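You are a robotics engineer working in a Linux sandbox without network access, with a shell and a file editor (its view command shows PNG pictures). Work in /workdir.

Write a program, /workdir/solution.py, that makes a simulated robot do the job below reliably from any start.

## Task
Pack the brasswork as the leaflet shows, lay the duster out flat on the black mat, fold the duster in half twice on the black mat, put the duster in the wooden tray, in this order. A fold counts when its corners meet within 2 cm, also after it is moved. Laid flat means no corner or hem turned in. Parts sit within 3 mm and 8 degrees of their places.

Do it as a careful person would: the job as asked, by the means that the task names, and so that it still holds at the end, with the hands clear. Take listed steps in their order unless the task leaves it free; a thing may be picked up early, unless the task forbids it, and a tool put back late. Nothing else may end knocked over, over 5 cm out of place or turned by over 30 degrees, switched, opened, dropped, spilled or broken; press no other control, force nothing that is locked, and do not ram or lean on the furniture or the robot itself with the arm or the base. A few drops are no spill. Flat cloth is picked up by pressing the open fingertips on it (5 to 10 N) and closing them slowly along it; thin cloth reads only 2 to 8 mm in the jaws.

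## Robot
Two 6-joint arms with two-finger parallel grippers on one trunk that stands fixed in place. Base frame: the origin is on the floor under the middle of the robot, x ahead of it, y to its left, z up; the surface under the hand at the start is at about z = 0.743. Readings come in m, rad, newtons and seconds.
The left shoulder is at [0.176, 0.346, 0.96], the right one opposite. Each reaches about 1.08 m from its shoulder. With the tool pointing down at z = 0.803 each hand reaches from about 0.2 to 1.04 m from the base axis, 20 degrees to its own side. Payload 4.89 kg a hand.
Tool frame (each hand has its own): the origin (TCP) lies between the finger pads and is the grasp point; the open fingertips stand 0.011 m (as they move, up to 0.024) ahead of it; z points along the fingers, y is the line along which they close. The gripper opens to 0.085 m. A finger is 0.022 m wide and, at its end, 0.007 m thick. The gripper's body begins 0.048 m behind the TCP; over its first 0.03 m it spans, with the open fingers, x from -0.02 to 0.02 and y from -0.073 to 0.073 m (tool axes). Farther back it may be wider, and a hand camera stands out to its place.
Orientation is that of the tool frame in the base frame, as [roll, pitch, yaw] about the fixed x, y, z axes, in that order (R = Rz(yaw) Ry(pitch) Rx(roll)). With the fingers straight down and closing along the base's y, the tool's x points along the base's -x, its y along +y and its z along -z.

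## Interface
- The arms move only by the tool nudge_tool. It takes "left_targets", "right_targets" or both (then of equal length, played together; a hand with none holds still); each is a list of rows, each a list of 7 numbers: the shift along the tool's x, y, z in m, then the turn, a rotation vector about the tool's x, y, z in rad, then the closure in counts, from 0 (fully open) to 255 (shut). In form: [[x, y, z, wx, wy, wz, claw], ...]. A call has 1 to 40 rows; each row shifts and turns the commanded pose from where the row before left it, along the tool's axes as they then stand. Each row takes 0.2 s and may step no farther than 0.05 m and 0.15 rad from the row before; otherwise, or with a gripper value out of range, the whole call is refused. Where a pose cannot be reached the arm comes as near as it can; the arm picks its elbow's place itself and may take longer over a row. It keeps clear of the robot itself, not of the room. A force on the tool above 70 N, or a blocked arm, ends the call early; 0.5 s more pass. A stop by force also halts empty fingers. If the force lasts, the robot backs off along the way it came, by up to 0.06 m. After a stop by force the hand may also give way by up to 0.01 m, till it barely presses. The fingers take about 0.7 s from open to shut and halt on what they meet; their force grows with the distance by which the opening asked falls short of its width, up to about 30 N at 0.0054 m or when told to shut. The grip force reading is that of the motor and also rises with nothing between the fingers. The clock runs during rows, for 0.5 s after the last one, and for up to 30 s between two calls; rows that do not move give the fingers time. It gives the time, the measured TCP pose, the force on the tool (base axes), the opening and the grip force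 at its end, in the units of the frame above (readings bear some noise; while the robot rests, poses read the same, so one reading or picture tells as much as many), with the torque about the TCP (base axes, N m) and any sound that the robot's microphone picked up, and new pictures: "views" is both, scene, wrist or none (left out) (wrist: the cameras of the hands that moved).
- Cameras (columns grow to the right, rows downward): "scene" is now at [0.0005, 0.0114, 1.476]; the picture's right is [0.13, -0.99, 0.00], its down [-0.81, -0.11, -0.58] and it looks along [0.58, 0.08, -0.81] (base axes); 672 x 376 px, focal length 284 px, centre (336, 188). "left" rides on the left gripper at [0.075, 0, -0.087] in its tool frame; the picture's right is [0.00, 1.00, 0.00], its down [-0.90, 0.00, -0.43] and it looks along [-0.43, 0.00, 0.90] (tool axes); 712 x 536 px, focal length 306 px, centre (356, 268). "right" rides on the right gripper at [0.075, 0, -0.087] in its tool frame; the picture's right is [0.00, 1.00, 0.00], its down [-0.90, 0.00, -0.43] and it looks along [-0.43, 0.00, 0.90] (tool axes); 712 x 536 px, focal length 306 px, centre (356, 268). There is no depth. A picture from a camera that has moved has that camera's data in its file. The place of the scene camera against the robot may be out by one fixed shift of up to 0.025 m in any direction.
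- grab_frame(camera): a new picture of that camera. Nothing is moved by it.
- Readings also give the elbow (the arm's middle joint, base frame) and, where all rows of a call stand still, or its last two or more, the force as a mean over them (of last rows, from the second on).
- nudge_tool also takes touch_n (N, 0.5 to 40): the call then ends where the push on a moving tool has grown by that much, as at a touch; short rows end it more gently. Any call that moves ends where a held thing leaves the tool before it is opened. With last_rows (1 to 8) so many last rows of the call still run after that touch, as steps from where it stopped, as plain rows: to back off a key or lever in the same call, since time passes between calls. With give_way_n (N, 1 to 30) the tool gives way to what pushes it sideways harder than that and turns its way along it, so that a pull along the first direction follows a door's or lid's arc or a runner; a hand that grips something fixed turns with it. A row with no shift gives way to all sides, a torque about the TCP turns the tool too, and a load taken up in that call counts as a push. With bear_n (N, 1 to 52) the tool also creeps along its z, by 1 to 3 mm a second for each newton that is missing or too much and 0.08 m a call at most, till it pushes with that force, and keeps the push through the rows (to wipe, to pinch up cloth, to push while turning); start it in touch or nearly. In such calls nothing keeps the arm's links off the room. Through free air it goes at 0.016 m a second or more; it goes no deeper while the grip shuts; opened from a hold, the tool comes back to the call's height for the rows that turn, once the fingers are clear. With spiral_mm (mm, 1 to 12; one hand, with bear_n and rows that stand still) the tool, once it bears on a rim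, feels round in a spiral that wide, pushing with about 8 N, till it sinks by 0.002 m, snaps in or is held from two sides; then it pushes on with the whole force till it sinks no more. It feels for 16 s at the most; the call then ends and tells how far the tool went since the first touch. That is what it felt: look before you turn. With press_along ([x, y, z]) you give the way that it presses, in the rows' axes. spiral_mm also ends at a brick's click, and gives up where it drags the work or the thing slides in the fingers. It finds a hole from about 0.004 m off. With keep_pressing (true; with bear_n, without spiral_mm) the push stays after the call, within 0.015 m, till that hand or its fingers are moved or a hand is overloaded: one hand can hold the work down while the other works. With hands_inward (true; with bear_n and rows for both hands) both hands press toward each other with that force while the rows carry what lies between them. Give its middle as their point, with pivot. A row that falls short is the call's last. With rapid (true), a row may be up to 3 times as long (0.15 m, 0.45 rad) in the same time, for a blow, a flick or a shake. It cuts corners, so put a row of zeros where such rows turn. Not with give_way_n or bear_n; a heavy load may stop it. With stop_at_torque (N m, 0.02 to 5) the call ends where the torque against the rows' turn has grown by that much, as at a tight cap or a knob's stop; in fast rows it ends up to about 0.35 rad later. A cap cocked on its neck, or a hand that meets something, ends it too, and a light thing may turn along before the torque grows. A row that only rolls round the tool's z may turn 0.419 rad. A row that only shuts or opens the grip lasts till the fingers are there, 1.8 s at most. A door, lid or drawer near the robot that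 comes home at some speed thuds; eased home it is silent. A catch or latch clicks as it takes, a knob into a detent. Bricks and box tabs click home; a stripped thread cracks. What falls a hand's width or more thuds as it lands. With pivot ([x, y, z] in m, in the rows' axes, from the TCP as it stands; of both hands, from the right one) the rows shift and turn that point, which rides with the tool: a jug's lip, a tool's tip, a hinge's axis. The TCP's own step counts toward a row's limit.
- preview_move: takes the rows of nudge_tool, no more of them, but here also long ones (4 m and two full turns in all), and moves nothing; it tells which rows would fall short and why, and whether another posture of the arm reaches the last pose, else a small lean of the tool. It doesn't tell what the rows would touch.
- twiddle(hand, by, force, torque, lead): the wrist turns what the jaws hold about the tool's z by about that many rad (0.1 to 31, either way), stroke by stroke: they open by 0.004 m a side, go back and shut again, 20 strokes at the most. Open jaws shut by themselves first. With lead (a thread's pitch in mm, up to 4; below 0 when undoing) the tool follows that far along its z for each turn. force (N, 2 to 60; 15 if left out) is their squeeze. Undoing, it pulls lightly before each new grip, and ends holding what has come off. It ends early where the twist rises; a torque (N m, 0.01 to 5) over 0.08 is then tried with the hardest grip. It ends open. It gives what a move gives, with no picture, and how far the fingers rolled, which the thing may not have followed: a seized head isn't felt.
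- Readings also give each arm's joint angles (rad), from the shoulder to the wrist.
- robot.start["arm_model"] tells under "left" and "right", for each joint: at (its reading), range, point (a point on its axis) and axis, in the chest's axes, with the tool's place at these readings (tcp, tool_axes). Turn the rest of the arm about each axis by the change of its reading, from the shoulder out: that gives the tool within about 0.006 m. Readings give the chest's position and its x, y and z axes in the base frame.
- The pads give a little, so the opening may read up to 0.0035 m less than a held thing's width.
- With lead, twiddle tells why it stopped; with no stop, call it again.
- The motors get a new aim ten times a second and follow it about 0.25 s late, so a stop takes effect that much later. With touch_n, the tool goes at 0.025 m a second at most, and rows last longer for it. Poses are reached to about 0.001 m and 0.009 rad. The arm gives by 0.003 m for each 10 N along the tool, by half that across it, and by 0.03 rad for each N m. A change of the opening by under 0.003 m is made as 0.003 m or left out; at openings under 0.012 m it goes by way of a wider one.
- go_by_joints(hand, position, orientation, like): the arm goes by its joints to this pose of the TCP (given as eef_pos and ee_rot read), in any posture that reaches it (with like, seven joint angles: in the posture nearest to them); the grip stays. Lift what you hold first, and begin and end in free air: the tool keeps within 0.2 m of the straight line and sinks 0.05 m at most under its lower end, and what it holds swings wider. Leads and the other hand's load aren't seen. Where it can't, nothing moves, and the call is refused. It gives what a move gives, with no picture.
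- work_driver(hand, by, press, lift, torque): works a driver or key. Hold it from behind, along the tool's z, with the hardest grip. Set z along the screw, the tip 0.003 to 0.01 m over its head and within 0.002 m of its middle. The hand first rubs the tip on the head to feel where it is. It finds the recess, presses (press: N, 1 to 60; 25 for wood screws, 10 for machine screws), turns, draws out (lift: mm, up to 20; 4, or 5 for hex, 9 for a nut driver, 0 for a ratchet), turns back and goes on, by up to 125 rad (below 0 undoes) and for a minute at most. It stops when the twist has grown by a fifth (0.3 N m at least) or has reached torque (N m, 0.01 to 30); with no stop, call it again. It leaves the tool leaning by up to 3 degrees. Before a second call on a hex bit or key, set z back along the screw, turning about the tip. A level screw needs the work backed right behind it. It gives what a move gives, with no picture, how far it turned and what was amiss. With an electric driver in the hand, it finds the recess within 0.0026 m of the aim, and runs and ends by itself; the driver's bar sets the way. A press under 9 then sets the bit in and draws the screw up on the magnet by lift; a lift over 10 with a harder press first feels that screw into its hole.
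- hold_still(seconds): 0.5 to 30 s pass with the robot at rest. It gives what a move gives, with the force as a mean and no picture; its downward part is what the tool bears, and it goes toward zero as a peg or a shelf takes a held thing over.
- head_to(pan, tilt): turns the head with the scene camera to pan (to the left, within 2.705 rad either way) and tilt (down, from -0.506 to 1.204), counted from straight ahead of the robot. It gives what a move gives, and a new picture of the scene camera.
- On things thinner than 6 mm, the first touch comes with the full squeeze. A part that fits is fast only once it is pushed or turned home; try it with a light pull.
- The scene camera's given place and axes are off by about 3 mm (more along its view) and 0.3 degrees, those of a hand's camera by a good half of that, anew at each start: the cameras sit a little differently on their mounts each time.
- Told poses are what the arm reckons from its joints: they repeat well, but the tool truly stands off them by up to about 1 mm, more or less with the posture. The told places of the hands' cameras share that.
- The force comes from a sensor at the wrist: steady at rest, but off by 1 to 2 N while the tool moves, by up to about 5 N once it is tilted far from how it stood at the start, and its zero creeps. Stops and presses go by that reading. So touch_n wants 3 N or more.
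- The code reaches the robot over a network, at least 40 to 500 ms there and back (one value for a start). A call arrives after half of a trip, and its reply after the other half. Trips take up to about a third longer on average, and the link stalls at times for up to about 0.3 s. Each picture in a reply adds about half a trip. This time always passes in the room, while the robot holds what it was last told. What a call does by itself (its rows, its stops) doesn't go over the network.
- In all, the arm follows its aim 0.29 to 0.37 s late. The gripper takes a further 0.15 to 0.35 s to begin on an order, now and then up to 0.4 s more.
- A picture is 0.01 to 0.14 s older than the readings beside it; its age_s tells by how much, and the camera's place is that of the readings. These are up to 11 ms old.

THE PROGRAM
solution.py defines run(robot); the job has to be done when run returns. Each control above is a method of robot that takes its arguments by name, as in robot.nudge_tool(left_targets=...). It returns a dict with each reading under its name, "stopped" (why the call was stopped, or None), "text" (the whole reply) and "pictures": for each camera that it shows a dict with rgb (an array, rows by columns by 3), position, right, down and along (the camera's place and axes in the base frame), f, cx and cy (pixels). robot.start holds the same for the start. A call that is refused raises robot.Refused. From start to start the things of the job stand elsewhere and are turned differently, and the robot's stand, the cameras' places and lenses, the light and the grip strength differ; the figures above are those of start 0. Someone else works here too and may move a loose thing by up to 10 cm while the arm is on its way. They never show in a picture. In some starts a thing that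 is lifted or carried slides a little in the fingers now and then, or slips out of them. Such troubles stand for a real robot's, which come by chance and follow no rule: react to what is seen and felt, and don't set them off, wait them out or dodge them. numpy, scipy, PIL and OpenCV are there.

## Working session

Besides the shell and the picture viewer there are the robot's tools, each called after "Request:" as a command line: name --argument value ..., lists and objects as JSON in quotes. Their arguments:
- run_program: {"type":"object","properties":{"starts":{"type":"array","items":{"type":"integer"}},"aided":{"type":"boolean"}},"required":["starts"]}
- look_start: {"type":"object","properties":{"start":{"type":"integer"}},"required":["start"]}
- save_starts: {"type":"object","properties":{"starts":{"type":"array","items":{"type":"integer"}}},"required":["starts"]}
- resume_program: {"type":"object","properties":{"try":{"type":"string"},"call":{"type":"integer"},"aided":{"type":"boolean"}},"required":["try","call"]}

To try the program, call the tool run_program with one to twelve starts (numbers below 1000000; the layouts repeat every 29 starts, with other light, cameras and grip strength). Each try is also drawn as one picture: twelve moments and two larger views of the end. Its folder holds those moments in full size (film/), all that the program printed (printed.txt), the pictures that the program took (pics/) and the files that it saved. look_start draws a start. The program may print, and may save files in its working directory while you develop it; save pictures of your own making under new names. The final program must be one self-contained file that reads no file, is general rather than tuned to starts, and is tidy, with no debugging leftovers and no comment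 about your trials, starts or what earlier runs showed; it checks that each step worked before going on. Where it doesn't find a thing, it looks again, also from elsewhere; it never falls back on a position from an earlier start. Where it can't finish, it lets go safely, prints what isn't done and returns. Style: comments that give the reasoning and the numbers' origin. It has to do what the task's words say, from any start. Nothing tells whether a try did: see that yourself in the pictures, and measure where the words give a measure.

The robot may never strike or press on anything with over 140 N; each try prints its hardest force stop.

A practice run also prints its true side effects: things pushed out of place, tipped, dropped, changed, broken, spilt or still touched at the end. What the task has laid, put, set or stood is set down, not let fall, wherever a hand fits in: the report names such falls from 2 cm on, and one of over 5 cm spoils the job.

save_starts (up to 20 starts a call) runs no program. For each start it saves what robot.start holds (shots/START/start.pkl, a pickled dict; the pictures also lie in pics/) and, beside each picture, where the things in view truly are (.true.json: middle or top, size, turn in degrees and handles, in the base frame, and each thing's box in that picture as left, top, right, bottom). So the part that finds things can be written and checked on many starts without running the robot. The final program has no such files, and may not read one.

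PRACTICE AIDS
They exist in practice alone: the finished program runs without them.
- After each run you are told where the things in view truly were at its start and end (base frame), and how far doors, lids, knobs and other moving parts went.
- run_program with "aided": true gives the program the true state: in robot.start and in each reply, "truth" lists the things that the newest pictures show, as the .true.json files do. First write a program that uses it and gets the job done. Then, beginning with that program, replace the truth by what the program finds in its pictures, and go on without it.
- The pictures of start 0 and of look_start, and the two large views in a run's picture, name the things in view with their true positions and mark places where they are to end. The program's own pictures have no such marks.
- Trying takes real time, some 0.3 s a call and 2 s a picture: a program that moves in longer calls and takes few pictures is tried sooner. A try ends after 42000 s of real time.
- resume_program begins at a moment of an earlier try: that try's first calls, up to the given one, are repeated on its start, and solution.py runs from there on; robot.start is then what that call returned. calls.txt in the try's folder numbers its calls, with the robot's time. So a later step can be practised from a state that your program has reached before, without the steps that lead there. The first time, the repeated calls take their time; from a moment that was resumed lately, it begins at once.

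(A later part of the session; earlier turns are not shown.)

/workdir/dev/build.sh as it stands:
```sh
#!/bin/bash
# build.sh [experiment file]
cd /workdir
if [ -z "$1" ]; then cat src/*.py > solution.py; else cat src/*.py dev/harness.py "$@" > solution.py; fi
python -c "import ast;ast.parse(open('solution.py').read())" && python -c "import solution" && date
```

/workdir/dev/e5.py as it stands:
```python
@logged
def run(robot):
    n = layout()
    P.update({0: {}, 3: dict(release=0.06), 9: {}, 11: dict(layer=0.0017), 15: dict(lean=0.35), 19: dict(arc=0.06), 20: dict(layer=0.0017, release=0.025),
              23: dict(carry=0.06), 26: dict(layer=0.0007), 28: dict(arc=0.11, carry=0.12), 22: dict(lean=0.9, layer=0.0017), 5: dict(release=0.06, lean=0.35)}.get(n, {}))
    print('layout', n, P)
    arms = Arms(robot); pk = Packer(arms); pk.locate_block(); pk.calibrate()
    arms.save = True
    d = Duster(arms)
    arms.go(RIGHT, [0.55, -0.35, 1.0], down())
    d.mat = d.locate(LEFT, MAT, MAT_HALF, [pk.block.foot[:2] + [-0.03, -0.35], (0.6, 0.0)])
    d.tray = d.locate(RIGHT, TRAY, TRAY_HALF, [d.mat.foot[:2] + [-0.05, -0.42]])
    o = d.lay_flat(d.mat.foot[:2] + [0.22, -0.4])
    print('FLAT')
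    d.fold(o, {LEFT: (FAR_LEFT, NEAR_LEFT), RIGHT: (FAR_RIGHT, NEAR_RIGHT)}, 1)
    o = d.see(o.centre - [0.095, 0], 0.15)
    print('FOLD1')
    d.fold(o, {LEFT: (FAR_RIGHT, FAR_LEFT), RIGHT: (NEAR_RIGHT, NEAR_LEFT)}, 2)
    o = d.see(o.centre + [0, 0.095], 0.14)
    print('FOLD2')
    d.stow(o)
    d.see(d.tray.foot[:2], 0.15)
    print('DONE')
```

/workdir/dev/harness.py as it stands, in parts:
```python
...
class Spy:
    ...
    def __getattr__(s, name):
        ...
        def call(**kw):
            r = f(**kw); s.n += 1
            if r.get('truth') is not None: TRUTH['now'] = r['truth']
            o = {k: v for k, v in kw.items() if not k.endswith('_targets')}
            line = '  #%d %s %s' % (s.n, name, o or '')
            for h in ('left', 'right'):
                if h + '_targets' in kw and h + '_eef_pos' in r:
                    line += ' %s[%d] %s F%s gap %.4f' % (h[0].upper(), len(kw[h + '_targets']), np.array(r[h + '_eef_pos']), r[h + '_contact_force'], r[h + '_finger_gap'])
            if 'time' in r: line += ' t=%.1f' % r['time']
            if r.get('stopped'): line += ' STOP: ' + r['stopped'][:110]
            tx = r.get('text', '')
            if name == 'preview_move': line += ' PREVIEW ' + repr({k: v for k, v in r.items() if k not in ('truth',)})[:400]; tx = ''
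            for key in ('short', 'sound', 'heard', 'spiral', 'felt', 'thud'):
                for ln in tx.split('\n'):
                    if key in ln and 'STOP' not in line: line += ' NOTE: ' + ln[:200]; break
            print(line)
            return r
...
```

```bash
cd /workdir && cat runs/015_start0/log.txt | cut -c1-520
```

```text
  #1 preview_move  PREVIEW {'stopped': None, 'text': 'every row is in reach', 'every row is in reach': '', 'pictures': {}}
True
  #2 preview_move  PREVIEW {'stopped': None, 'text': 'left hand would fall short: row 3, 4, 5 (row 3: joint 3 at its end (1 is at the shoulder); short by 0.035 m and 0.0 rad; no clear posture reaches the last pose from here)', 'left hand would fall short': 'row 3, 4, 5 (row 3: joint 3 at its end (1 is at the shoulder); short by 0.035 m and 0.0 rad; no clear posture reaches the last pose from here)', 'pictures': {}}
False
  #3 preview_move  PREVIEW {'stopped': None, 'text': "left hand would fall short: row 3 (row 3: the arm would meet the robot's body; short by 0.014 m and 0.0 rad; no clear posture reaches the last pose from here; it does with the tool turned by [-0.262, 0.0, 0.0] rad about the base axes)", 'left hand would fall short': "row 3 (row 3: the arm would meet the robot's body; short by 0.014 m and 0.0 rad; no clear posture reaches
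0 0 False
  #4 preview_move  PREVIEW {'stopped': None, 'text': "left hand would fall short: row 13 (row 13: the arm would meet the robot's body; short by 0.014 m and 0.0 rad; no clear posture reaches the last pose from here; it does with the tool turned by [-0.262, 0.0, 0.0] rad about the base axes)", 'left hand would fall short': "row 13 (row 13: the arm would meet the robot's body; short by 0.014 m and 0.0 rad; no clear posture rea
0 1.57 False
  #5 preview_move  PREVIEW {'stopped': None, 'text': "left hand would fall short: row 3 (row 3: the arm would meet the robot's body; short by 0.056 m and 0.0 rad; no clear posture reaches the last pose from here; it does with the tool turned by [-0.192, 0.192, -0.017] rad about the base axes)", 'left hand would fall short': "row 3 (row 3: the arm would meet the robot's body; short by 0.056 m and 0.0 rad; no clear posture re
0.1 0 False
  #6 preview_move  PREVIEW {'stopped': None, 'text': "left hand would fall short: row 13 (row 13: the arm would meet the robot's body; short by 0.029 m and 0.0 rad; no clear posture reaches the last pose from here; it does with the tool turned by [-0.262, 0.0, 0.0] rad about the base axes)", 'left hand would fall short': "row 13 (row 13: the arm would meet the robot's body; short by 0.029 m and 0.0 rad; no clear posture rea
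0.1 1.57 False
  #7 preview_move  PREVIEW {'stopped': None, 'text': "left hand would fall short: row 3 (row 3: the arm would meet the robot's body; short by 0.088 m and 0.0 rad; another posture of the arm reaches the last pose)", 'left hand would fall short': "row 3 (row 3: the arm would meet the robot's body; short by 0.088 m and 0.0 rad; another posture of the arm reaches the last pose)", 'pictures': {}}
0.2 0 False
  #8 preview_move  PREVIEW {'stopped': None, 'text': "left hand would fall short: row 14 (row 14: the arm would meet the robot's body; short by 0.04 m and 0.0 rad; no clear posture reaches the last pose from here; it does with the tool turned by [0.0, -0.262, -0.052] rad about the base axes)", 'left hand would fall short': "row 14 (row 14: the arm would meet the robot's body; short by 0.04 m and 0.0 rad; no clear posture re
0.2 1.57 False
  #9 preview_move  PREVIEW {'stopped': None, 'text': "left hand would fall short: row 4 (row 4: the arm would meet the robot's body; short by 0.109 m and 0.0 rad; another posture of the arm reaches the last pose)", 'left hand would fall short': "row 4 (row 4: the arm would meet the robot's body; short by 0.109 m and 0.0 rad; another posture of the arm reaches the last pose)", 'pictures': {}}
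0.3 0 False
  #10 preview_move  PREVIEW {'stopped': None, 'text': "left hand would fall short: row 15 (row 15: the arm would meet the robot's body; short by 0.046 m and 0.0 rad; no clear posture reaches the last pose from here; it does with the tool turned by [0.0, -0.244, -0.07] rad about the base axes)", 'left hand would fall short': "row 15 (row 15: the arm would meet the robot's body; short by 0.046 m and 0.0 rad; no clear posture r
0.3 1.57 False
  #11 preview_move  PREVIEW {'stopped': None, 'text': 'every row is in reach', 'every row is in reach': '', 'pictures': {}}
-0.1 0 True
  #12 preview_move  PREVIEW {'stopped': None, 'text': 'every row is in reach', 'every row is in reach': '', 'pictures': {}}
-0.1 1.57 True
  #13 preview_move  PREVIEW {'stopped': None, 'text': 'every row is in reach', 'every row is in reach': '', 'pictures': {}}
-0.2 0 True
  #14 preview_move  PREVIEW {'stopped': None, 'text': 'every row is in reach', 'every row is in reach': '', 'pictures': {}}
-0.2 1.57 True
  #15 preview_move  PREVIEW {'stopped': None, 'text': 'every row is in reach', 'every row is in reach': '', 'pictures': {}}
-0.3 0 True
  #16 preview_move  PREVIEW {'stopped': None, 'text': 'every row is in reach', 'every row is in reach': '', 'pictures': {}}
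-0.3 1.57 True
```

```bash
cd /workdir && sed -i "s/\[:400\]; tx = ''/[:0] + r['text'][:150]; tx = ''/" dev/harness.py && dev/build.sh dev/cl.py dev/e5.py && python dev/mock.py 3
```

```text
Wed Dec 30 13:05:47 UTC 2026
DONE
t=123.2
```

Request:
run_program --starts '[0,3,5,9,11,15,19,20,22,23,26,28]' --aided true

```text
start 0: the program ran to its end; ended at 135 s after 61 calls; force stops 1, the hardest at 79 N; side effects: none; picture: runs/016_start0/film.png
truly, at the start (base frame, m): engine lamp middle [0.451, 0.706, 0.773], turned -23.0 degrees; safety valve middle [0.416, 0.572, 0.769], turned -5.0 degrees; engine lamp middle [0.548, 0.661, 0.773], turned 61.0 degrees; grease cup middle [0.426, 0.429, 0.758], turned -166.0 degrees; whistle middle [0.419, 0.487, 0.777], turned -14.0 degrees; grease cup middle [0.464, 0.628, 0.758], turned 4.0 degrees; duster middle [0.765, -0.352, 0.742], its own corners [[0.629, -0.112, 0.744], [0.537, -0.466, 0.755], [0.891, -0.583, 0.737], [0.992, -0.216, 0.741]], 100% lying open; black mat top [0.535, 0.1, 0.743], turned 90.0 degrees; brass tray top [0.456, -0.332, 0.745], turned -86.0 degrees; wooden tray middle [0.456, -0.332, 0.754], turned -86.0 degrees; carrying block middle [0.57, 0.495, 0.752], turned -90.0 degrees
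truly, at the end (base frame, m): duster middle [0.437, 0.047, 0.746], its own corners [[0.341, 0.241, 0.744], [0.343, -0.139, 0.744], [0.426, -0.134, 0.748], [0.425, 0.222, 0.762]], 49% lying open; black mat top [0.535, 0.1, 0.743], turned 90.0 degrees; wooden tray middle [0.456, -0.332, 0.754], turned -86.0 degrees
CRASH the duster is not to be seen

start 3: the program ran to its end; ended at 149 s after 64 calls; force stops 0; side effects: none; picture: runs/016_start3/film.png
truly, at the start (base frame, m): engine lamp middle [0.457, 0.478, 0.773], turned 55.0 degrees; safety valve middle [0.526, 0.327, 0.769], turned -65.0 degrees; engine lamp middle [0.563, 0.391, 0.773], turned -72.0 degrees; grease cup middle [0.466, 0.363, 0.758], turned 162.0 degrees; whistle middle [0.647, 0.521, 0.777], turned 7.0 degrees; grease cup middle [0.553, 0.446, 0.758], turned 82.0 degrees; duster middle [0.901, -0.423, 0.741], its own corners [[0.705, -0.227, 0.744], [0.709, -0.61, 0.741], [1.088, -0.612, 0.741], [1.084, -0.23, 0.741]], 100% lying open; black mat top [0.635, 0.0, 0.743], turned 90.0 degrees; brass tray top [0.559, -0.461, 0.745], turned -85.0 degrees; carrying block middle [0.67, 0.395, 0.752], turned -90.0 degrees; leaflet middle [0.975, 0.382, 0.873], turned -90.0 degrees; wooden tray middle [0.559, -0.461, 0.754], turned -85.0 degrees
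truly, at the end (base frame, m): safety valve middle [0.526, 0.327, 0.769], turned -65.0 degrees; engine lamp middle [0.563, 0.391, 0.773], turned -72.0 degrees; duster middle [0.561, -0.464, 0.753], its own corners [[0.463, -0.365, 0.746], [0.474, -0.394, 0.748], [0.53, -0.368, 0.75], [0.539, -0.376, 0.75]], 24% lying open; black mat top [0.635, 0.0, 0.743], turned 90.0 degrees; brass tray top [0.559, -0.461, 0.745], turned -85.0 degrees; wooden tray middle [0.559, -0.461, 0.754], turned -85.0 degrees; carrying block middle [0.67, 0.395, 0.752], turned -90.0 degrees; leaflet middle [0.975, 0.382, 0.873], turned -90.0 degrees

start 5: the program ran to its end; ended at 195 s after 90 calls; force stops 6, the hardest at 103 N; side effects: none; picture: runs/016_start5/film.png
truly, at the start (base frame, m): engine lamp middle [0.476, 0.605, 0.773], turned 166.0 degrees; safety valve middle [0.485, 0.67, 0.769], turned 98.0 degrees; engine lamp middle [0.546, 0.454, 0.773], turned -94.0 degrees; grease cup middle [0.519, 0.519, 0.758], turned 114.0 degrees; whistle middle [0.541, 0.563, 0.777], turned 88.0 degrees; grease cup middle [0.465, 0.459, 0.758], turned 141.0 degrees; duster middle [0.833, -0.337, 0.745], its own corners [[0.63, -0.171, 0.744], [0.649, -0.521, 0.741], [1.027, -0.516, 0.741], [1.006, -0.137, 0.741]], 100% lying open; black mat top [0.635, 0.1, 0.743], turned 90.0 degrees; brass tray top [0.57, -0.32, 0.745], turned -90.0 degrees; wooden tray middle [0.57, -0.32, 0.754], turned -90.0 degrees
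truly, at the end (base frame, m): engine lamp middle [0.476, 0.605, 0.773], turned 166.0 degrees; engine lamp middle [0.546, 0.454, 0.773], turned -94.0 degrees; grease cup middle [0.519, 0.519, 0.758], turned 114.0 degrees; whistle middle [0.541, 0.563, 0.777], turned 88.0 degrees; grease cup middle [0.465, 0.459, 0.758], turned 141.0 degrees; duster middle [0.573, 0.062, 0.747], its own corners [[0.427, 0.178, 0.754], [0.461, -0.139, 0.744], [0.765, -0.111, 0.744], [0.717, 0.265, 0.744]], 86% lying open; black mat top [0.635, 0.1, 0.743], turned 90.0 degrees; brass tray top [0.57, -0.32, 0.745], turned -90.0 degrees; carrying block middle [0.67, 0.495, 0.752], turned -90.0 degrees; leaflet middle [0.95, 0.435, 0.873], turned -77.0 degrees; wooden tray middle [0.57, -0.32, 0.754], turned -90.0 degrees
CRASH the duster would not lie flat on the mat

start 9: the program ran to its end; ended at 244 s after 116 calls; force stops 2, the hardest at 91 N; side effects: none; picture: runs/016_start9/film.png
truly, at the start (base frame, m): engine lamp middle [0.421, 0.66, 0.773], turned 98.0 degrees; safety valve middle [0.392, 0.568, 0.769], turned 82.0 degrees; engine lamp middle [0.418, 0.438, 0.773], turned 93.0 degrees; grease cup middle [0.426, 0.496, 0.758], turned 85.0 degrees; whistle middle [0.33, 0.421, 0.777], turned 167.0 degrees; grease cup middle [0.318, 0.478, 0.758], turned -70.0 degrees; duster middle [0.695, -0.319, 0.745], its own corners [[0.501, -0.133, 0.744], [0.502, -0.489, 0.741], [0.878, -0.511, 0.741], [0.879, -0.128, 0.741]], 100% lying open; black mat top [0.485, 0.1, 0.743], turned 90.0 degrees; brass tray top [0.42, -0.32, 0.745], turned -90.0 degrees; leaflet middle [0.801, 0.444, 0.873], turned -83.0 degrees; wooden tray middle [0.42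, -0.32, 0.754], turned -90.0 degrees; carrying block middle [0.52, 0.495, 0.752], turned -90.0 degrees
truly, at the end (base frame, m): safety valve middle [0.392, 0.568, 0.769], turned 82.0 degrees; engine lamp middle [0.418, 0.438, 0.773], turned 93.0 degrees; grease cup middle [0.426, 0.496, 0.758], turned 85.0 degrees; whistle middle [0.33, 0.421, 0.777], turned 167.0 degrees; grease cup middle [0.318, 0.478, 0.758], turned -70.0 degrees; duster middle [0.421, -0.32, 0.752], its own corners [[0.332, -0.214, 0.746], [0.331, -0.246, 0.756], [0.383, -0.23, 0.756], [0.395, -0.239, 0.752]], 25% lying open; black mat top [0.485, 0.1, 0.743], turned 90.0 degrees; brass tray top [0.42, -0.32, 0.745], turned -90.0 degrees; wooden tray middle [0.42, -0.32, 0.754], turned -90.0 degrees; carrying block middle [0.52, 0.495, 0.752], turned -90.0 degrees; leaflet middle [0.801, 0.444, 0.873], turned -83.0 degrees

start 11: the program ran to its end; ended at 163 s after 71 calls; force stops 1, the hardest at 85 N; side effects: none; picture: runs/016_start11/film.png
truly, at the start (base frame, m): engine lamp middle [0.53, 0.639, 0.773], turned 37.0 degrees; safety valve middle [0.438, 0.368, 0.769], turned 167.0 degrees; engine lamp middle [0.613, 0.576, 0.773], turned 6.0 degrees; grease cup middle [0.551, 0.468, 0.758], turned 115.0 degrees; whistle middle [0.535, 0.359, 0.777], turned -116.0 degrees; grease cup middle [0.447, 0.5, 0.758], turned -77.0 degrees; duster middle [0.864, -0.415, 0.742], its own corners [[0.739, -0.169, 0.744], [0.632, -0.525, 0.767], [0.979, -0.643, 0.716], [1.097, -0.29, 0.741]], 100% lying open; black mat top [0.635, 0.05, 0.743], turned 90.0 degrees; brass tray top [0.56, -0.388, 0.745], turned -91.0 degrees; carrying block middle [0.67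, 0.445, 0.752], turned -90.0 degrees; wooden tray middle [0.56, -0.388, 0.754], turned -91.0 degrees; leaflet middle [0.958, 0.415, 0.873], turned -90.0 degrees
truly, at the end (base frame, m): safety valve middle [0.438, 0.368, 0.769], turned 167.0 degrees; whistle middle [0.535, 0.359, 0.777], turned -116.0 degrees; duster middle [0.559, -0.387, 0.754], its own corners [[0.476, -0.268, 0.762], [0.476, -0.33, 0.762], [0.572, -0.341, 0.748], [0.538, -0.289, 0.759]], 26% lying open; black mat top [0.635, 0.05, 0.743], turned 90.0 degrees; brass tray top [0.56, -0.388, 0.745], turned -91.0 degrees; wooden tray middle [0.56, -0.388, 0.754], turned -91.0 degrees; carrying block middle [0.67, 0.445, 0.752], turned -90.0 degrees; leaflet middle [0.958, 0.415, 0.873], turned -90.0 degrees

start 15: the program ran to its end; ended at 144 s after 84 calls; force stops 0; side effects: none; picture: runs/016_start15/film.png
truly, at the start (base frame, m): engine lamp middle [0.482, 0.479, 0.773], turned 91.0 degrees; safety valve middle [0.475, 0.422, 0.769], turned -103.0 degrees; engine lamp middle [0.45, 0.649, 0.773], turned -25.0 degrees; grease cup middle [0.415, 0.421, 0.758], turned -158.0 degrees; whistle middle [0.572, 0.619, 0.777], turned -104.0 degrees; grease cup middle [0.493, 0.537, 0.758], turned -82.0 degrees; duster middle [0.813, -0.326, 0.743], its own corners [[0.579, -0.204, 0.748], [0.675, -0.554, 0.741], [1.041, -0.461, 0.741], [0.94, -0.093, 0.741]], 100% lying open; black mat top [0.585, 0.1, 0.743], turned 90.0 degrees; brass tray top [0.508, -0.343, 0.745], turned -93.0 degrees; carrying block middle [0.62, 0.495, 0.752], turned -90.0 degrees; wooden tray middle [0.508, -0.343, 0.754], turned -93.0 degrees; leaflet middle [0.942, 0.432, 0.873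], turned -88.0 degrees
truly, at the end (base frame, m): engine lamp middle [0.482, 0.479, 0.773], turned 91.0 degrees; safety valve middle [0.475, 0.422, 0.769], turned -103.0 degrees; engine lamp middle [0.45, 0.649, 0.773], turned -25.0 degrees; grease cup middle [0.415, 0.421, 0.758], turned -158.0 degrees; whistle middle [0.572, 0.619, 0.777], turned -104.0 degrees; grease cup middle [0.493, 0.537, 0.758], turned -82.0 degrees; duster middle [0.813, -0.326, 0.743], its own corners [[0.579, -0.204, 0.748], [0.675, -0.554, 0.741], [1.041, -0.461, 0.741], [0.94, -0.093, 0.741]], 100% lying open; black mat top [0.585, 0.1, 0.743], turned 90.0 degrees; brass tray top [0.508, -0.343, 0.745], turned -93.0 degrees; wooden tray middle [0.508, -0.343, 0.754], turned -93.0 degrees
CRASH the duster is not to be seen

start 19: the program ran to its end; ended at 148 s after 64 calls; force stops 0; side effects: none; picture: runs/016_start19/film.png
truly, at the start (base frame, m): engine lamp middle [0.57, 0.479, 0.773], turned 173.0 degrees; safety valve middle [0.466, 0.405, 0.769], turned 52.0 degrees; engine lamp middle [0.53, 0.607, 0.773], turned 13.0 degrees; grease cup middle [0.419, 0.478, 0.758], turned 29.0 degrees; whistle middle [0.56, 0.428, 0.777], turned -68.0 degrees; grease cup middle [0.557, 0.536, 0.758], turned -103.0 degrees; duster middle [0.9, -0.372, 0.741], its own corners [[0.676, -0.209, 0.744], [0.74, -0.586, 0.741], [1.114, -0.53, 0.741], [1.05, -0.153, 0.741]], 100% lying open; black mat top [0.635, 0.05, 0.743], turned 90.0 degrees; brass tray top [0.56, -0.416, 0.745], turned -93.0 degrees; carrying block middle [0.67, 0.445, 0.752], turned -90.0 degrees; leaflet middle [0.938, 0.403, 0.873], turned -75.0 degrees; wooden tray middle [0.56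, -0.416, 0.754], turned -93.0 degrees
truly, at the end (base frame, m): safety valve middle [0.466, 0.405, 0.769], turned 52.0 degrees; whistle middle [0.56, 0.428, 0.777], turned -68.0 degrees; duster middle [0.552, -0.42, 0.754], its own corners [[0.472, -0.295, 0.746], [0.472, -0.344, 0.76], [0.508, -0.334, 0.756], [0.536, -0.338, 0.749]], 25% lying open; black mat top [0.635, 0.05, 0.743], turned 90.0 degrees; brass tray top [0.56, -0.416, 0.745], turned -93.0 degrees; wooden tray middle [0.56, -0.416, 0.754], turned -93.0 degrees; carrying block middle [0.67, 0.445, 0.752], turned -90.0 degrees; leaflet middle [0.938, 0.403, 0.873], turned -75.0 degrees

start 20: the program ran to its end; ended at 93 s after 52 calls; force stops 0; side effects: none; picture: runs/016_start20/film.png
truly, at the start (base frame, m): engine lamp middle [0.502, 0.42, 0.773], turned -6.0 degrees; safety valve middle [0.564, 0.425, 0.769], turned 55.0 degrees; engine lamp middle [0.579, 0.587, 0.773], turned 145.0 degrees; grease cup middle [0.446, 0.41, 0.758], turned 60.0 degrees; whistle middle [0.561, 0.368, 0.777], turned -162.0 degrees; grease cup middle [0.478, 0.497, 0.758], turned -121.0 degrees; duster middle [0.851, -0.42, 0.744], its own corners [[0.643, -0.254, 0.762], [0.68, -0.621, 0.74], [1.057, -0.587, 0.741], [1.01, -0.208, 0.741]], 100% lying open; black mat top [0.635, 0.05, 0.743], turned 90.0 degrees; brass tray top [0.57, -0.37, 0.745], turned -90.0 degrees; carrying block middle [0.67, 0.445, 0.752], turned -90.0 degrees; wooden tray middle [0.57, -0.37, 0.754], turned -90.0 degrees; leaflet middle [0.961, 0.447, 0.873], turned -81.0 degrees
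truly, at the end (base frame, m): engine lamp middle [0.502, 0.42, 0.773], turned -6.0 degrees; safety valve middle [0.564, 0.425, 0.769], turned 55.0 degrees; engine lamp middle [0.579, 0.587, 0.773], turned 145.0 degrees; grease cup middle [0.446, 0.41, 0.758], turned 60.0 degrees; whistle middle [0.561, 0.368, 0.777], turned -162.0 degrees; grease cup middle [0.478, 0.497, 0.758], turned -121.0 degrees; duster middle [0.842, -0.391, 0.745], its own corners [[0.633, -0.229, 0.766], [0.671, -0.591, 0.744], [1.047, -0.556, 0.741], [0.994, -0.177, 0.741]], 97% lying open; black mat top [0.635, 0.05, 0.743], turned 90.0 degrees; brass tray top [0.57, -0.37, 0.745], turned -90.0 degrees; wooden tray middle [0.57, -0.37, 0.754], turned -90.0 degrees
CRASH the duster is not to be seen

start 22: the program ran to its end; ended at 175 s after 67 calls; force stops 0; side effects: none; picture: runs/016_start22/film.png
truly, at the start (base frame, m): engine lamp middle [0.412, 0.612, 0.773], turned 100.0 degrees; safety valve middle [0.49, 0.472, 0.769], turned 46.0 degrees; engine lamp middle [0.602, 0.68, 0.773], turned 6.0 degrees; grease cup middle [0.504, 0.402, 0.758], turned 92.0 degrees; whistle middle [0.432, 0.46, 0.777], turned 139.0 degrees; grease cup middle [0.519, 0.641, 0.758], turned 133.0 degrees; duster middle [0.853, -0.321, 0.741], its own corners [[0.652, -0.131, 0.744], [0.666, -0.513, 0.741], [1.044, -0.505, 0.741], [1.031, -0.123, 0.741]], 100% lying open; black mat top [0.585, 0.1, 0.743], turned 90.0 degrees; brass tray top [0.508, -0.35, 0.745], turned -88.0 degrees; wooden tray middle [0.508, -0.35, 0.754], turned -88.0 degrees
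truly, at the end (base frame, m): safety valve middle [0.49, 0.472, 0.769], turned 46.0 degrees; grease cup middle [0.504, 0.402, 0.758], turned 92.0 degrees; whistle middle [0.432, 0.46, 0.777], turned 139.0 degrees; duster middle [0.503, -0.341, 0.753], its own corners [[0.41, -0.233, 0.761], [0.428, -0.281, 0.752], [0.507, -0.269, 0.748], [0.464, -0.242, 0.761]], 26% lying open; black mat top [0.585, 0.1, 0.743], turned 90.0 degrees; brass tray top [0.508, -0.35, 0.745], turned -88.0 degrees; wooden tray middle [0.508, -0.35, 0.754], turned -88.0 degrees; carrying block middle [0.62, 0.495, 0.752], turned -90.0 degrees; leaflet middle [0.922, 0.523, 0.873], turned -92.0 degrees

start 23: the program ran to its end; ended at 183 s after 89 calls; force stops 0; side effects: none; picture: runs/016_start23/film.png
truly, at the start (base frame, m): engine lamp middle [0.514, 0.622, 0.773], turned -114.0 degrees; safety valve middle [0.609, 0.436, 0.769], turned 35.0 degrees; engine lamp middle [0.609, 0.559, 0.773], turned 37.0 degrees; grease cup middle [0.507, 0.494, 0.758], turned 44.0 degrees; whistle middle [0.523, 0.431, 0.777], turned 124.0 degrees; grease cup middle [0.68, 0.632, 0.758], turned 111.0 degrees; duster middle [0.888, -0.383, 0.744], its own corners [[0.718, -0.172, 0.766], [0.679, -0.54, 0.741], [1.054, -0.584, 0.727], [1.087, -0.208, 0.741]], 100% lying open; black mat top [0.685, 0.1, 0.743], turned 90.0 degrees; brass tray top [0.62, -0.32, 0.745], turned -90.0 degrees; wooden tray middle [0.62, -0.32, 0.754], turned -90.0 degrees; carrying block middle [0.72, 0.495, 0.752], turned -90.0 degrees
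truly, at the end (base frame, m): safety valve middle [0.609, 0.436, 0.769], turned 35.0 degrees; engine lamp middle [0.609, 0.559, 0.773], turned 37.0 degrees; grease cup middle [0.507, 0.494, 0.758], turned 44.0 degrees; whistle middle [0.523, 0.431, 0.777], turned 124.0 degrees; grease cup middle [0.68, 0.632, 0.758], turned 111.0 degrees; duster middle [0.751, 0.134, 0.745], its own corners [[0.53, 0.275, 0.749], [0.613, -0.09, 0.744], [0.978, 0.009, 0.741], [0.869, 0.259, 0.744]], 91% lying open; black mat top [0.685, 0.1, 0.743], turned 90.0 degrees; brass tray top [0.62, -0.32, 0.745], turned -90.0 degrees; leaflet middle [1.028, 0.494, 0.873], turned -86.0 degrees; wooden tray middle [0.62, -0.32, 0.754], turned -90.0 degrees; carrying block middle [0.72, 0.495, 0.752], turned -90.0 degrees
CRASH the duster would not lie flat on the mat

start 26: the program ran to its end; ended at 44 s after 32 calls; force stops 0; side effects: none; picture: runs/016_start26/film.png
truly, at the start (base frame, m): engine lamp middle [0.348, 0.651, 0.773], turned 162.0 degrees; safety valve middle [0.332, 0.441, 0.769], turned -143.0 degrees; engine lamp middle [0.34, 0.513, 0.773], turned 178.0 degrees; grease cup middle [0.526, 0.661, 0.758], turned 102.0 degrees; whistle middle [0.32, 0.578, 0.777], turned 64.0 degrees; grease cup middle [0.401, 0.485, 0.758], turned -1.0 degrees; duster middle [0.722, -0.365, 0.742], its own corners [[0.481, -0.262, 0.746], [0.615, -0.583, 0.703], [0.965, -0.47, 0.741], [0.818, -0.118, 0.741]], 100% lying open; black mat top [0.485, 0.1, 0.743], turned 90.0 degrees; brass tray top [0.42, -0.32, 0.745], turned -90.0 degrees; carrying block middle [0.52, 0.495, 0.752], turned -90.0 degrees; leaflet middle [0.791, 0.487, 0.873], turned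 -76.0 degrees; wooden tray middle [0.42, -0.32, 0.754], turned -90.0 degrees
truly, at the end (base frame, m): engine lamp middle [0.348, 0.651, 0.773], turned 162.0 degrees; safety valve middle [0.332, 0.441, 0.769], turned -143.0 degrees; engine lamp middle [0.34, 0.513, 0.773], turned 178.0 degrees; grease cup middle [0.526, 0.661, 0.758], turned 102.0 degrees; whistle middle [0.32, 0.578, 0.777], turned 64.0 degrees; grease cup middle [0.401, 0.485, 0.758], turned -1.0 degrees; duster middle [0.722, -0.365, 0.742], its own corners [[0.481, -0.262, 0.746], [0.615, -0.583, 0.703], [0.965, -0.47, 0.741], [0.818, -0.118, 0.741]], 100% lying open; black mat top [0.485, 0.1, 0.743], turned 90.0 degrees; brass tray top [0.42, -0.32, 0.745], turned -90.0 degrees; wooden tray middle [0.42, -0.32, 0.754], turned -90.0 degrees
CRASH the duster is not to be seen

start 28: the program ran to its end; ended at 178 s after 71 calls; force stops 1, the hardest at 96 N; side effects: none; picture: runs/016_start28/film.png
truly, at the start (base frame, m): engine lamp middle [0.383, 0.481, 0.773], turned 29.0 degrees; safety valve middle [0.509, 0.411, 0.769], turned -151.0 degrees; engine lamp middle [0.46, 0.559, 0.773], turned 92.0 degrees; grease cup middle [0.421, 0.352, 0.758], turned -20.0 degrees; whistle middle [0.523, 0.509, 0.777], turned -10.0 degrees; grease cup middle [0.446, 0.423, 0.758], turned -33.0 degrees; duster middle [0.82, -0.419, 0.742], its own corners [[0.708, -0.167, 0.744], [0.583, -0.516, 0.769], [0.923, -0.641, 0.702], [1.059, -0.307, 0.741]], 100% lying open; black mat top [0.585, 0.05, 0.743], turned 90.0 degrees; brass tray top [0.519, -0.387, 0.745], turned -92.0 degrees; carrying block middle [0.62, 0.445, 0.752], turned -90.0 degrees; wooden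 tray middle [0.519, -0.387, 0.754], turned -92.0 degrees; leaflet middle [0.924, 0.412, 0.873], turned -87.0 degrees
truly, at the end (base frame, m): safety valve middle [0.509, 0.411, 0.769], turned -151.0 degrees; grease cup middle [0.421, 0.352, 0.758], turned -20.0 degrees; grease cup middle [0.446, 0.423, 0.758], turned -33.0 degrees; duster middle [0.516, -0.384, 0.753], its own corners [[0.428, -0.282, 0.746], [0.433, -0.302, 0.755], [0.528, -0.293, 0.748], [0.496, -0.301, 0.75]], 23% lying open; brass tray top [0.519, -0.387, 0.745], turned -92.0 degrees; wooden tray middle [0.519, -0.387, 0.754], turned -92.0 degrees; carrying block middle [0.62, 0.445, 0.752], turned -90.0 degrees; leaflet middle [0.924, 0.412, 0.873], turned -87.0 degrees
```

```bash
cd /workdir; for s in 3 19 22 28 11; do echo "== $s"; grep -E "^layout|DUSTER|FLAT|FOLD|STOP|NOTE|Trouble|Error|TAKE|CAN False|STOW|SLIDE" runs/016_start$s/log.txt | cut -c1-190; done
```

```text
== 3
layout 3 {'lean': 0.7, 'release': 0.06, 'arc': 0.085, 'layer': 0.0012, 'short': 0.0, 'apart': 0.25, 'carry': 0.085}
DUSTER  [705,-227,744] [709,-610,741] [1088,-612,741] [1084,-230,741] top 0.744 open 1.0
SLIDE {'l': ([0.733, -0.253], [0.732, 0.043]), 'r': ([0.983, -0.265], [0.983, 0.032])} (np.float64(0.6000000000000001),) {}
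DUSTER  [704,67,744] [707,-315,741] [1086,-318,741] [1081,65,741] top 0.745 open 1.0
SLIDE {'l': ([0.732, 0.043], [0.472, 0.13]), 'r': ([0.734, -0.272], [0.475, -0.184])} (np.float64(0.0),) {}
DUSTER  [448,154,744] [452,-226,744] [830,-231,744] [826,151,744] top 0.746 open 1.0
FLAT
TAKE True 
FOLD True 
DUSTER  [449,154,744] [455,-228,744] [509,-226,752] [515,142,750] top 0.761 open 0.5 MISS 03:67 12:55
FOLD1
  #42 nudge_tool {'bear_n': 7} L[6] [ 0.6228 -0.2102  0.7662] F[-0.3, -0.8, 2.8] gap 0.0515 R[6] [ 0.479  -0.1914  0.7664] F[0.3, 0.7, 1.7] gap 0.0508 t=92.4 STOP: stopped in row 6 (right ha
TAKE True 
FOLD True 
DUSTER  [450,147,744] [461,123,764] [500,142,750] [517,137,748] top 0.783 open 0.26 MISS 03:68 12:46 01:33 23:18 max 68
FOLD2
TAKE True 
STOW True 
DUSTER  [463,-365,746] [474,-394,748] [530,-368,750] [539,-376,750] top 0.79 open 0.24 MISS 03:77 12:62 01:31 23:12 max 77
== 19
layout 19 {'lean': 0.7, 'release': 0.04, 'arc': 0.06, 'layer': 0.0012, 'short': 0.0, 'apart': 0.25, 'carry': 0.085}
DUSTER  [676,-209,744] [740,-586,741] [1114,-530,741] [1050,-153,741] top 0.744 open 1.0
SLIDE {'l': ([0.703, -0.217], [0.728, 0.109]), 'r': ([0.942, -0.22], [0.965, 0.069])} (np.float64(0.6000000000000001),) {}
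DUSTER  [703,118,744] [708,-264,741] [1086,-266,741] [1080,117,741] top 0.745 open 1.0
SLIDE {'l': ([0.73, 0.092], [0.473, 0.18]), 'r': ([0.733, -0.209], [0.475, -0.12])} (np.float64(0.0),) {}
DUSTER  [448,205,744] [449,-174,744] [828,-183,744] [825,199,744] top 0.748 open 1.0
FLAT
TAKE True 
FOLD True 
DUSTER  [450,201,744] [460,-181,744] [493,-173,755] [515,191,748] top 0.76 open 0.51 MISS 03:66 12:36
FOLD1
TAKE True 
FOLD True 
DUSTER  [448,194,744] [472,99,752] [498,188,761] [518,188,747] top 0.783 open 0.25 MISS 03:70 12:93 01:98 23:24 max 100
FOLD2
TAKE True 
STOW True 
DUSTER  [472,-295,746] [472,-344,760] [508,-334,756] [536,-338,749] top 0.796 open 0.25 MISS 03:77 12:38 01:51 23:29 max 77
== 22
layout 22 {'lean': 0.9, 'release': 0.04, 'arc': 0.085, 'layer': 0.0017, 'short': 0.0, 'apart': 0.25, 'carry': 0.085}
DUSTER  [652,-131,744] [666,-513,741] [1044,-505,741] [1031,-123,741] top 0.744 open 1.0
SLIDE {'l': ([0.681, -0.152], [0.684, 0.164]), 'r': ([0.922, -0.173], [0.925, 0.138])} (np.float64(0.6000000000000001),) {}
DUSTER  [654,179,744] [664,-202,741] [1043,-198,741] [1031,184,741] top 0.745 open 1.0
SLIDE {'l': ([0.678, 0.155], [0.42, 0.232]), 'r': ([0.686, -0.161], [0.422, -0.084])} (np.float64(0.0),) {}
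DUSTER  [401,255,744] [403,-126,744] [782,-131,744] [778,252,744] top 0.747 open 1.0
FLAT
TAKE True 
CAN False 
FOLD True 
DUSTER  [405,256,744] [407,-127,744] [490,-124,747] [464,239,749] top 0.761 open 0.5 MISS 03:62 12:83
FOLD1
  #43 nudge_tool {'bear_n': 7} L[6] [ 0.5682 -0.108   0.7666] F[-0.5, 1.1, 0.7] gap 0.0512 R[6] [ 0.4287 -0.09    0.767 ] F[-1.4, 0.8, 2.0] gap 0.0512 t=107.8 STOP: stopped in row 6 (right h
  #44 nudge_tool {'bear_n': 7} L[6] [ 0.5687 -0.1007  0.7695] F[-0.4, 0.9, 0.3] gap 0.0255 R[6] [ 0.4277 -0.0783  0.77  ] F[-1.2, 1.5, 1.7] gap 0.0260 t=111.2 STOP: stopped in row 6 (right h
TAKE True 
  #50 nudge_tool  L[5] [0.5874 0.2485 0.8386] F[2.4, -0.1, 0.0] gap 0.0405 R[5] [0.4124 0.2449 0.8281] F[-0.9, -1.1, 2.6] gap 0.0405 t=126.8 NOTE: right hand out of reach, approached as far 
FOLD True 
  #51 nudge_tool  L[17] [0.5874 0.2478 0.8651] F[3.2, -0.1, -0.2] gap 0.0853 R[17] [0.4123 0.2434 0.8524] F[-1.3, -0.4, 2.4] gap 0.0405 t=129.1 NOTE: right hand out of reach, approached as f
DUSTER  [404,250,744] [423,228,753] [504,237,748] [460,237,752] top 0.775 open 0.24 MISS 03:58 12:82 01:30 23:44 max 101
FOLD2
TAKE True 
STOW True 
DUSTER  [410,-233,761] [428,-281,752] [507,-269,748] [464,-242,761] top 0.782 open 0.26 MISS 03:55 12:80 01:52 23:52 max 104
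== 28
layout 28 {'lean': 0.7, 'release': 0.04, 'arc': 0.11, 'layer': 0.0012, 'short': 0.0, 'apart': 0.25, 'carry': 0.12}
DUSTER  [708,-167,744] [583,-516,769] [923,-641,702] [1059,-307,741] top 0.773 open 1.0
SLIDE {'l': ([0.723, -0.198], [0.491, 0.062]), 'r': ([1.023, -0.321], [0.815, 0.044])} (np.float64(0.30000000000000004),) {}
DUSTER  [470,77,744] [537,-281,782] [845,-311,749] [846,70,741] top 0.782 open 0.9
SLIDE {'l': ([0.498, 0.055], [0.413, 0.191]), 'r': ([0.776, 0.04], [0.691, 0.167])} (0.3,) {}
DUSTER  [390,204,744] [457,-170,744] [764,-186,746] [762,195,744] top 0.772 open 0.91
SLIDE {'r': ([0.474, -0.15], [0.393, -0.167])} (np.float64(0.0),) {'step': 0.01}
  #30 nudge_tool {'bear_n': 7, 'press_along': [0.0, 0.0, 1.0]} R[5] [ 0.4735 -0.1505  0.7687] F[0.1, 0.4, 1.9] gap 0.0000 t=70.8 STOP: stopped in row 5 (right hand): the force on the tool pa
DUSTER  [386,199,744] [383,-181,744] [759,-188,746] [762,194,744] top 0.746 open 1.0
FLAT
TAKE True 
FOLD True 
DUSTER  [389,200,744] [385,-181,744] [472,-179,748] [449,188,749] top 0.761 open 0.5 MISS 03:61 12:87
FOLD1
TAKE True 
FOLD True 
DUSTER  [389,196,744] [401,105,748] [494,120,768] [448,186,757] top 0.788 open 0.24 MISS 03:61 12:96 01:92 23:81 max 132
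FOLD2
TAKE True 
STOW True 
DUSTER  [428,-282,746] [433,-302,755] [528,-293,748] [496,-301,750] top 0.788 open 0.23 MISS 03:71 12:96 01:22 23:33 max 101
== 11
layout 11 {'lean': 0.7, 'release': 0.04, 'arc': 0.085, 'layer': 0.0017, 'short': 0.0, 'apart': 0.25, 'carry': 0.085}
DUSTER  [739,-169,744] [632,-525,767] [979,-643,716] [1097,-290,741] top 0.774 open 1.0
SLIDE {'l': ([0.753, -0.199], [0.542, 0.053]), 'r': ([1.062, -0.305], [0.868, 0.04])} (np.float64(0.5),) {}
DUSTER  [521,67,744] [576,-297,756] [902,-315,745] [897,66,741] top 0.781 open 0.94
SLIDE {'l': ([0.547, 0.044], [0.465, 0.186]), 'r': ([0.826, 0.035], [0.743, 0.167])} (0.3,) {}
DUSTER  [444,203,744] [486,-175,744] [822,-186,747] [817,196,744] top 0.765 open 0.96
SLIDE {'r': ([0.503, -0.157], [0.45, -0.171])} (np.float64(0.0),) {'step': 0.01}
  #30 nudge_tool {'bear_n': 7, 'press_along': [0.0, 0.0, 1.0]} R[5] [ 0.5026 -0.1564  0.7692] F[0.5, 0.4, 0.3] gap 0.0000 t=64.4 STOP: stopped in row 5 (right hand): the force on the tool pa
DUSTER  [440,195,744] [441,-185,744] [817,-188,747] [817,194,744] top 0.747 open 1.0
FLAT
TAKE True 
FOLD True 
DUSTER  [445,197,744] [444,-185,744] [526,-182,748] [504,176,750] top 0.761 open 0.5 MISS 03:63 12:82
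FOLD1
  #50 nudge_tool {'bear_n': 7} L[6] [ 0.6138 -0.1547  0.7702] F[-0.5, -1.4, 0.8] gap 0.0240 R[6] [ 0.4635 -0.1379  0.7702] F[0.1, -0.6, 0.9] gap 0.0256 t=110.0 STOP: stopped in row 6 (left h
TAKE True 
FOLD True 
DUSTER  [447,197,744] [448,136,760] [547,132,746] [504,175,761] top 0.775 open 0.27 MISS 03:63 12:100 01:63 23:63 max 119
FOLD2
TAKE True 
STOW True 
DUSTER  [476,-268,762] [476,-330,762] [572,-341,748] [538,-289,759] top 0.791 open 0.26 MISS 03:66 12:98 01:62 23:63 max 121
```

```bash
cd /workdir && cat dev/pk.py dev/mont.py; ls runs/016_start3 runs/016_start3/film; grep -E "SEE" runs/016_start3/log.txt | cut -c1-150
```

```text
import sys,pickle,numpy as np
from PIL import Image, ImageDraw
out=sys.argv[1]; cols=int(sys.argv[2]); sc=float(sys.argv[3]); crop=eval(sys.argv[4]); fs=sys.argv[5:]
ims=[]
for f in fs:
    d=pickle.load(open(f,'rb')); i=Image.fromarray(d['pic']['rgb']).rotate(180)
    if crop: i=i.crop(crop)
    i=i.resize((int(i.size[0]*sc),int(i.size[1]*sc)),Image.LANCZOS); ImageDraw.Draw(i).text((3,3),f[9:],fill=(255,0,255)); ims.append(i)
w,h=ims[0].size
M=Image.new('RGB',(w*cols,h*((len(ims)+cols-1)//cols)))
for k,i in enumerate(ims): M.paste(i,(w*(k%cols),h*(k//cols)))
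M.save(out)
import sys,numpy as np
from PIL import Image, ImageDraw
out=sys.argv[1]; cols=int(sys.argv[2]); flags=sys.argv[3]; fs=sys.argv[4:]
ims=[Image.open(f).convert('RGB') for f in fs]
if 'r' in flags: ims=[i.rotate(180) if i.size[0]==712 else i for i in ims]
if 'h' in flags: ims=[i.resize((i.size[0]//2,i.size[1]//2),Image.LANCZOS) for i in ims]
if 't' in flags: ims=[i.resize((i.size[0]*2//3,i.size[1]*2//3),Image.LANCZOS) for i in ims]
w=max(i.size[0] for i in ims); h=max(i.size[1] for i in ims)
M=Image.new('RGB',(w*cols,h*((len(ims)+cols-1)//cols)))
for k,i in enumerate(ims):
    ImageDraw.Draw(i).text((3,3),fs[k].split('/')[-1],fill=(255,0,255))
    M.paste(i,(w*(k%cols),h*(k//cols)))
M.save(out)
runs/016_start3:
calls.txt
film
film.png
log.txt
pics
printed.txt
solution.py
v01.pkl
v02.pkl
v03.pkl
v04.pkl
v05.pkl
v06.pkl
v07.pkl
v08.pkl

runs/016_start3/film:
00_0s.png
01_14s.png
02_27s.png
03_39s.png
04_51s.png
05_66s.png
06_76s.png
07_90s.png
08_106s.png
09_120s.png
10_141s.png
11_149s.png
SEE v03 [708,-227] [711,-606] [1084,-609] [1083,-232] area 0.980 yaw -0.00
SEE v04 [707,68] [709,-311] [1082,-314] [1081,64] area 0.978 yaw -0.00
SEE v05 [448,153] [451,-227] [829,-231] [824,150] area 0.991 yaw 0.00
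SEE v06 [449,154] [454,-228] [647,-247] [636,152] area 0.496 yaw -0.00
SEE v07 [449,147] [460,-47] [649,-40] [639,141] area 0.246 yaw 0.03
SEE v08 [466,-365] [486,-567] [664,-546] [658,-375] area 0.238 yaw 0.05
```

View /workdir/runs/016_start3/film.png

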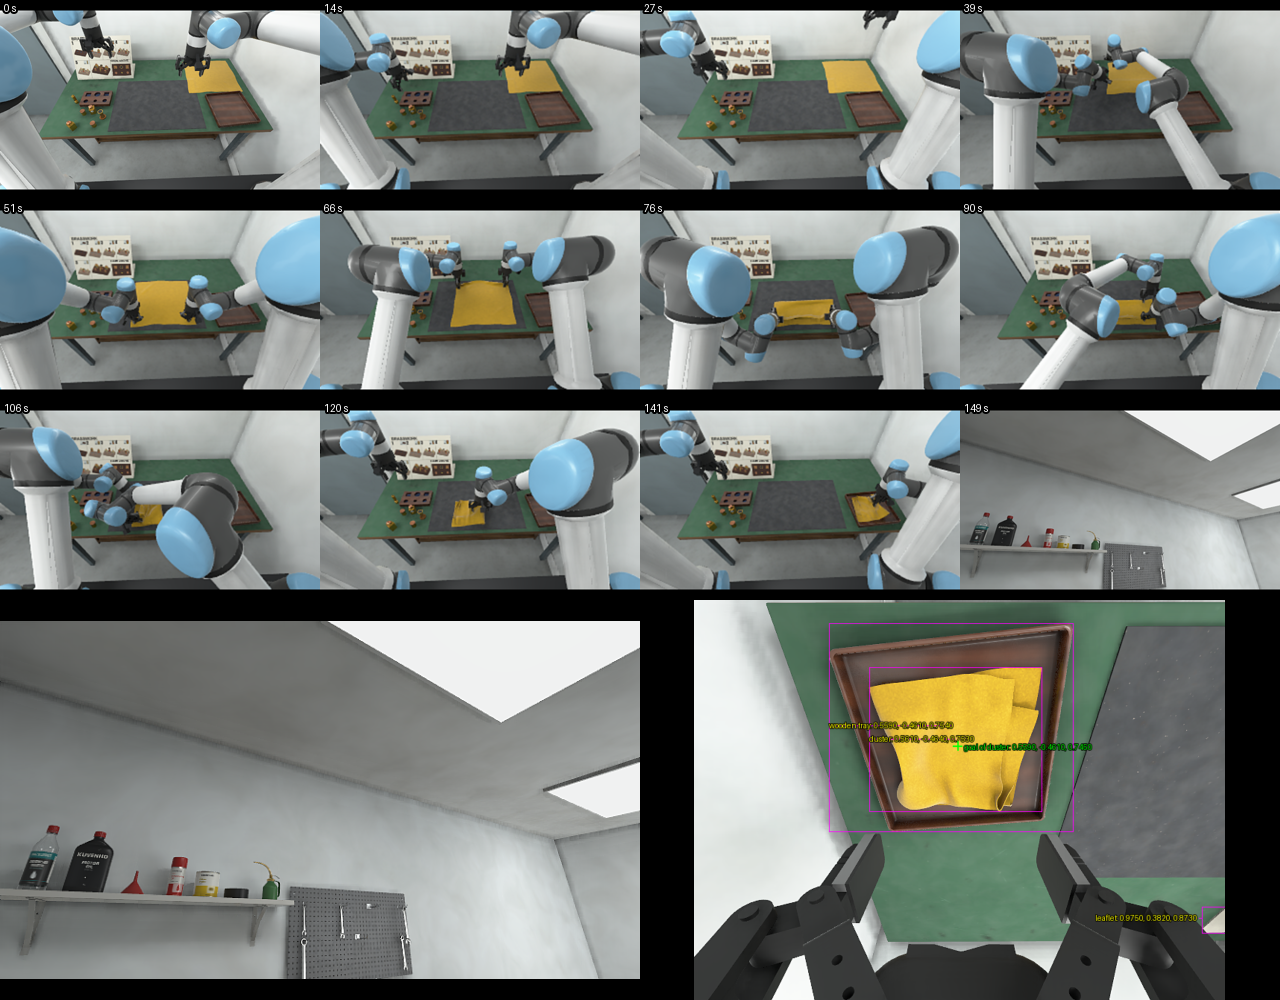

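```bash
cd /workdir && python dev/pk.py dev/m.png 3 0.9 "(120,200,600,536)" runs/016_start3/v06.pkl runs/016_start3/v07.pkl runs/016_start3/v08.pkl runs/016_start19/v06.pkl runs/016_start19/v07.pkl runs/016_start19/v08.pkl runs/016_start22/v06.pkl runs/016_start22/v07.pkl runs/016_start22/v08.pkl; sed -n '/^FLAT/,/^FOLD1/p' runs/016_start3/log.txt | cut -c1-200
```

```text
FLAT
  #28 nudge_tool  L[16] [0.7989 0.1235 0.76  ] F[0.5, -0.1, 0.0] gap 0.0773 R[16] [ 0.8045 -0.2028  0.7613] F[-0.4, 0.1, 0.3] gap 0.0775 t=59.5
  #29 nudge_tool {'bear_n': 7} L[8] [0.7989 0.1232 0.7572] F[0.2, 0.1, 6.7] gap 0.0784 R[8] [ 0.805  -0.203   0.7567] F[-1.1, -0.1, 8.3] gap 0.0789 t=61.8
    torque {'l': [0.04, 0.24, 0.02], 'r': [-0.06, 0.13, 0.01]}
  #30 nudge_tool {'bear_n': 7} L[6] [0.7875 0.1233 0.7643] F[1.8, -0.6, 9.0] gap 0.0499 R[6] [ 0.7949 -0.2031  0.7636] F[3.6, -0.7, 15.6] gap 0.0541 t=63.7
    torque {'l': [0.14, 0.23, 0.01], 'r': [-0.02, 0.06, -0.01]}
  #31 nudge_tool {'bear_n': 7} L[6] [0.7754 0.1232 0.7674] F[1.4, 0.4, 8.2] gap 0.0248 R[6] [ 0.7811 -0.203   0.7674] F[3.1, 0.3, 5.2] gap 0.0255 t=65.6
    torque {'l': [0.07, 0.25, -0.01], 'r': [-0.02, -0.09, -0.01]}
  #32 nudge_tool {'bear_n': 7} L[6] [0.7669 0.1237 0.7678] F[4.3, -0.7, 5.5] gap 0.0028 R[6] [ 0.7719 -0.2028  0.7677] F[4.4, 0.8, 5.9] gap 0.0023 t=68.2
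    torque {'l': [0.02, -0.13, 0.03], 'r': [-0.06, -0.11, 0.0]}
  #33 nudge_tool  L[2] [0.7668 0.1238 0.7679] F[0.6, 0.3, 0.6] gap 0.0023 R[2] [ 0.7717 -0.2029  0.7678] F[-0.5, 0.4, 0.9] gap 0.0023 t=70.9
TAKE True 
  #34 preview_move  PREVIEW every row is in reach
CAN True 
  #35 nudge_tool  L[23] [0.4919 0.1241 0.7719] F[3.1, 0.5, -1.4] gap 0.0023 R[23] [ 0.498  -0.1969  0.7726] F[0.7, -0.8, 0.3] gap 0.0023 t=76.3
  #36 nudge_tool  L[4] [0.5201 0.1228 0.7933] F[2.6, -0.7, -1.0] gap 0.0605 R[4] [ 0.5259 -0.1978  0.7931] F[0.1, -0.9, -0.3] gap 0.0605 t=77.8
  #37 nudge_tool  L[5] [0.4682 0.1228 0.8545] F[2.9, -0.1, -1.2] gap 0.0605 R[5] [ 0.4745 -0.1969  0.8536] F[0.4, -0.9, -0.3] gap 0.0605 t=79.5
FOLD True 
  #38 nudge_tool  L[20] [ 0.5133 -0.0391  0.971 ] F[1.0, 0.4, 0.0] gap 0.0851 R[20] [ 0.5851 -0.4409  1.0003] F[-0.7, 0.7, -0.1] gap 0.0605 t=84.2
  #39 grab_frame {'camera': 'left'}
SEE v06 [449,154] [454,-228] [647,-247] [636,152] area 0.496 yaw -0.00
DUSTER  [449,154,744] [455,-228,744] [509,-226,752] [515,142,750] top 0.761 open 0.5 MISS 03:67 12:55
FOLD1
```

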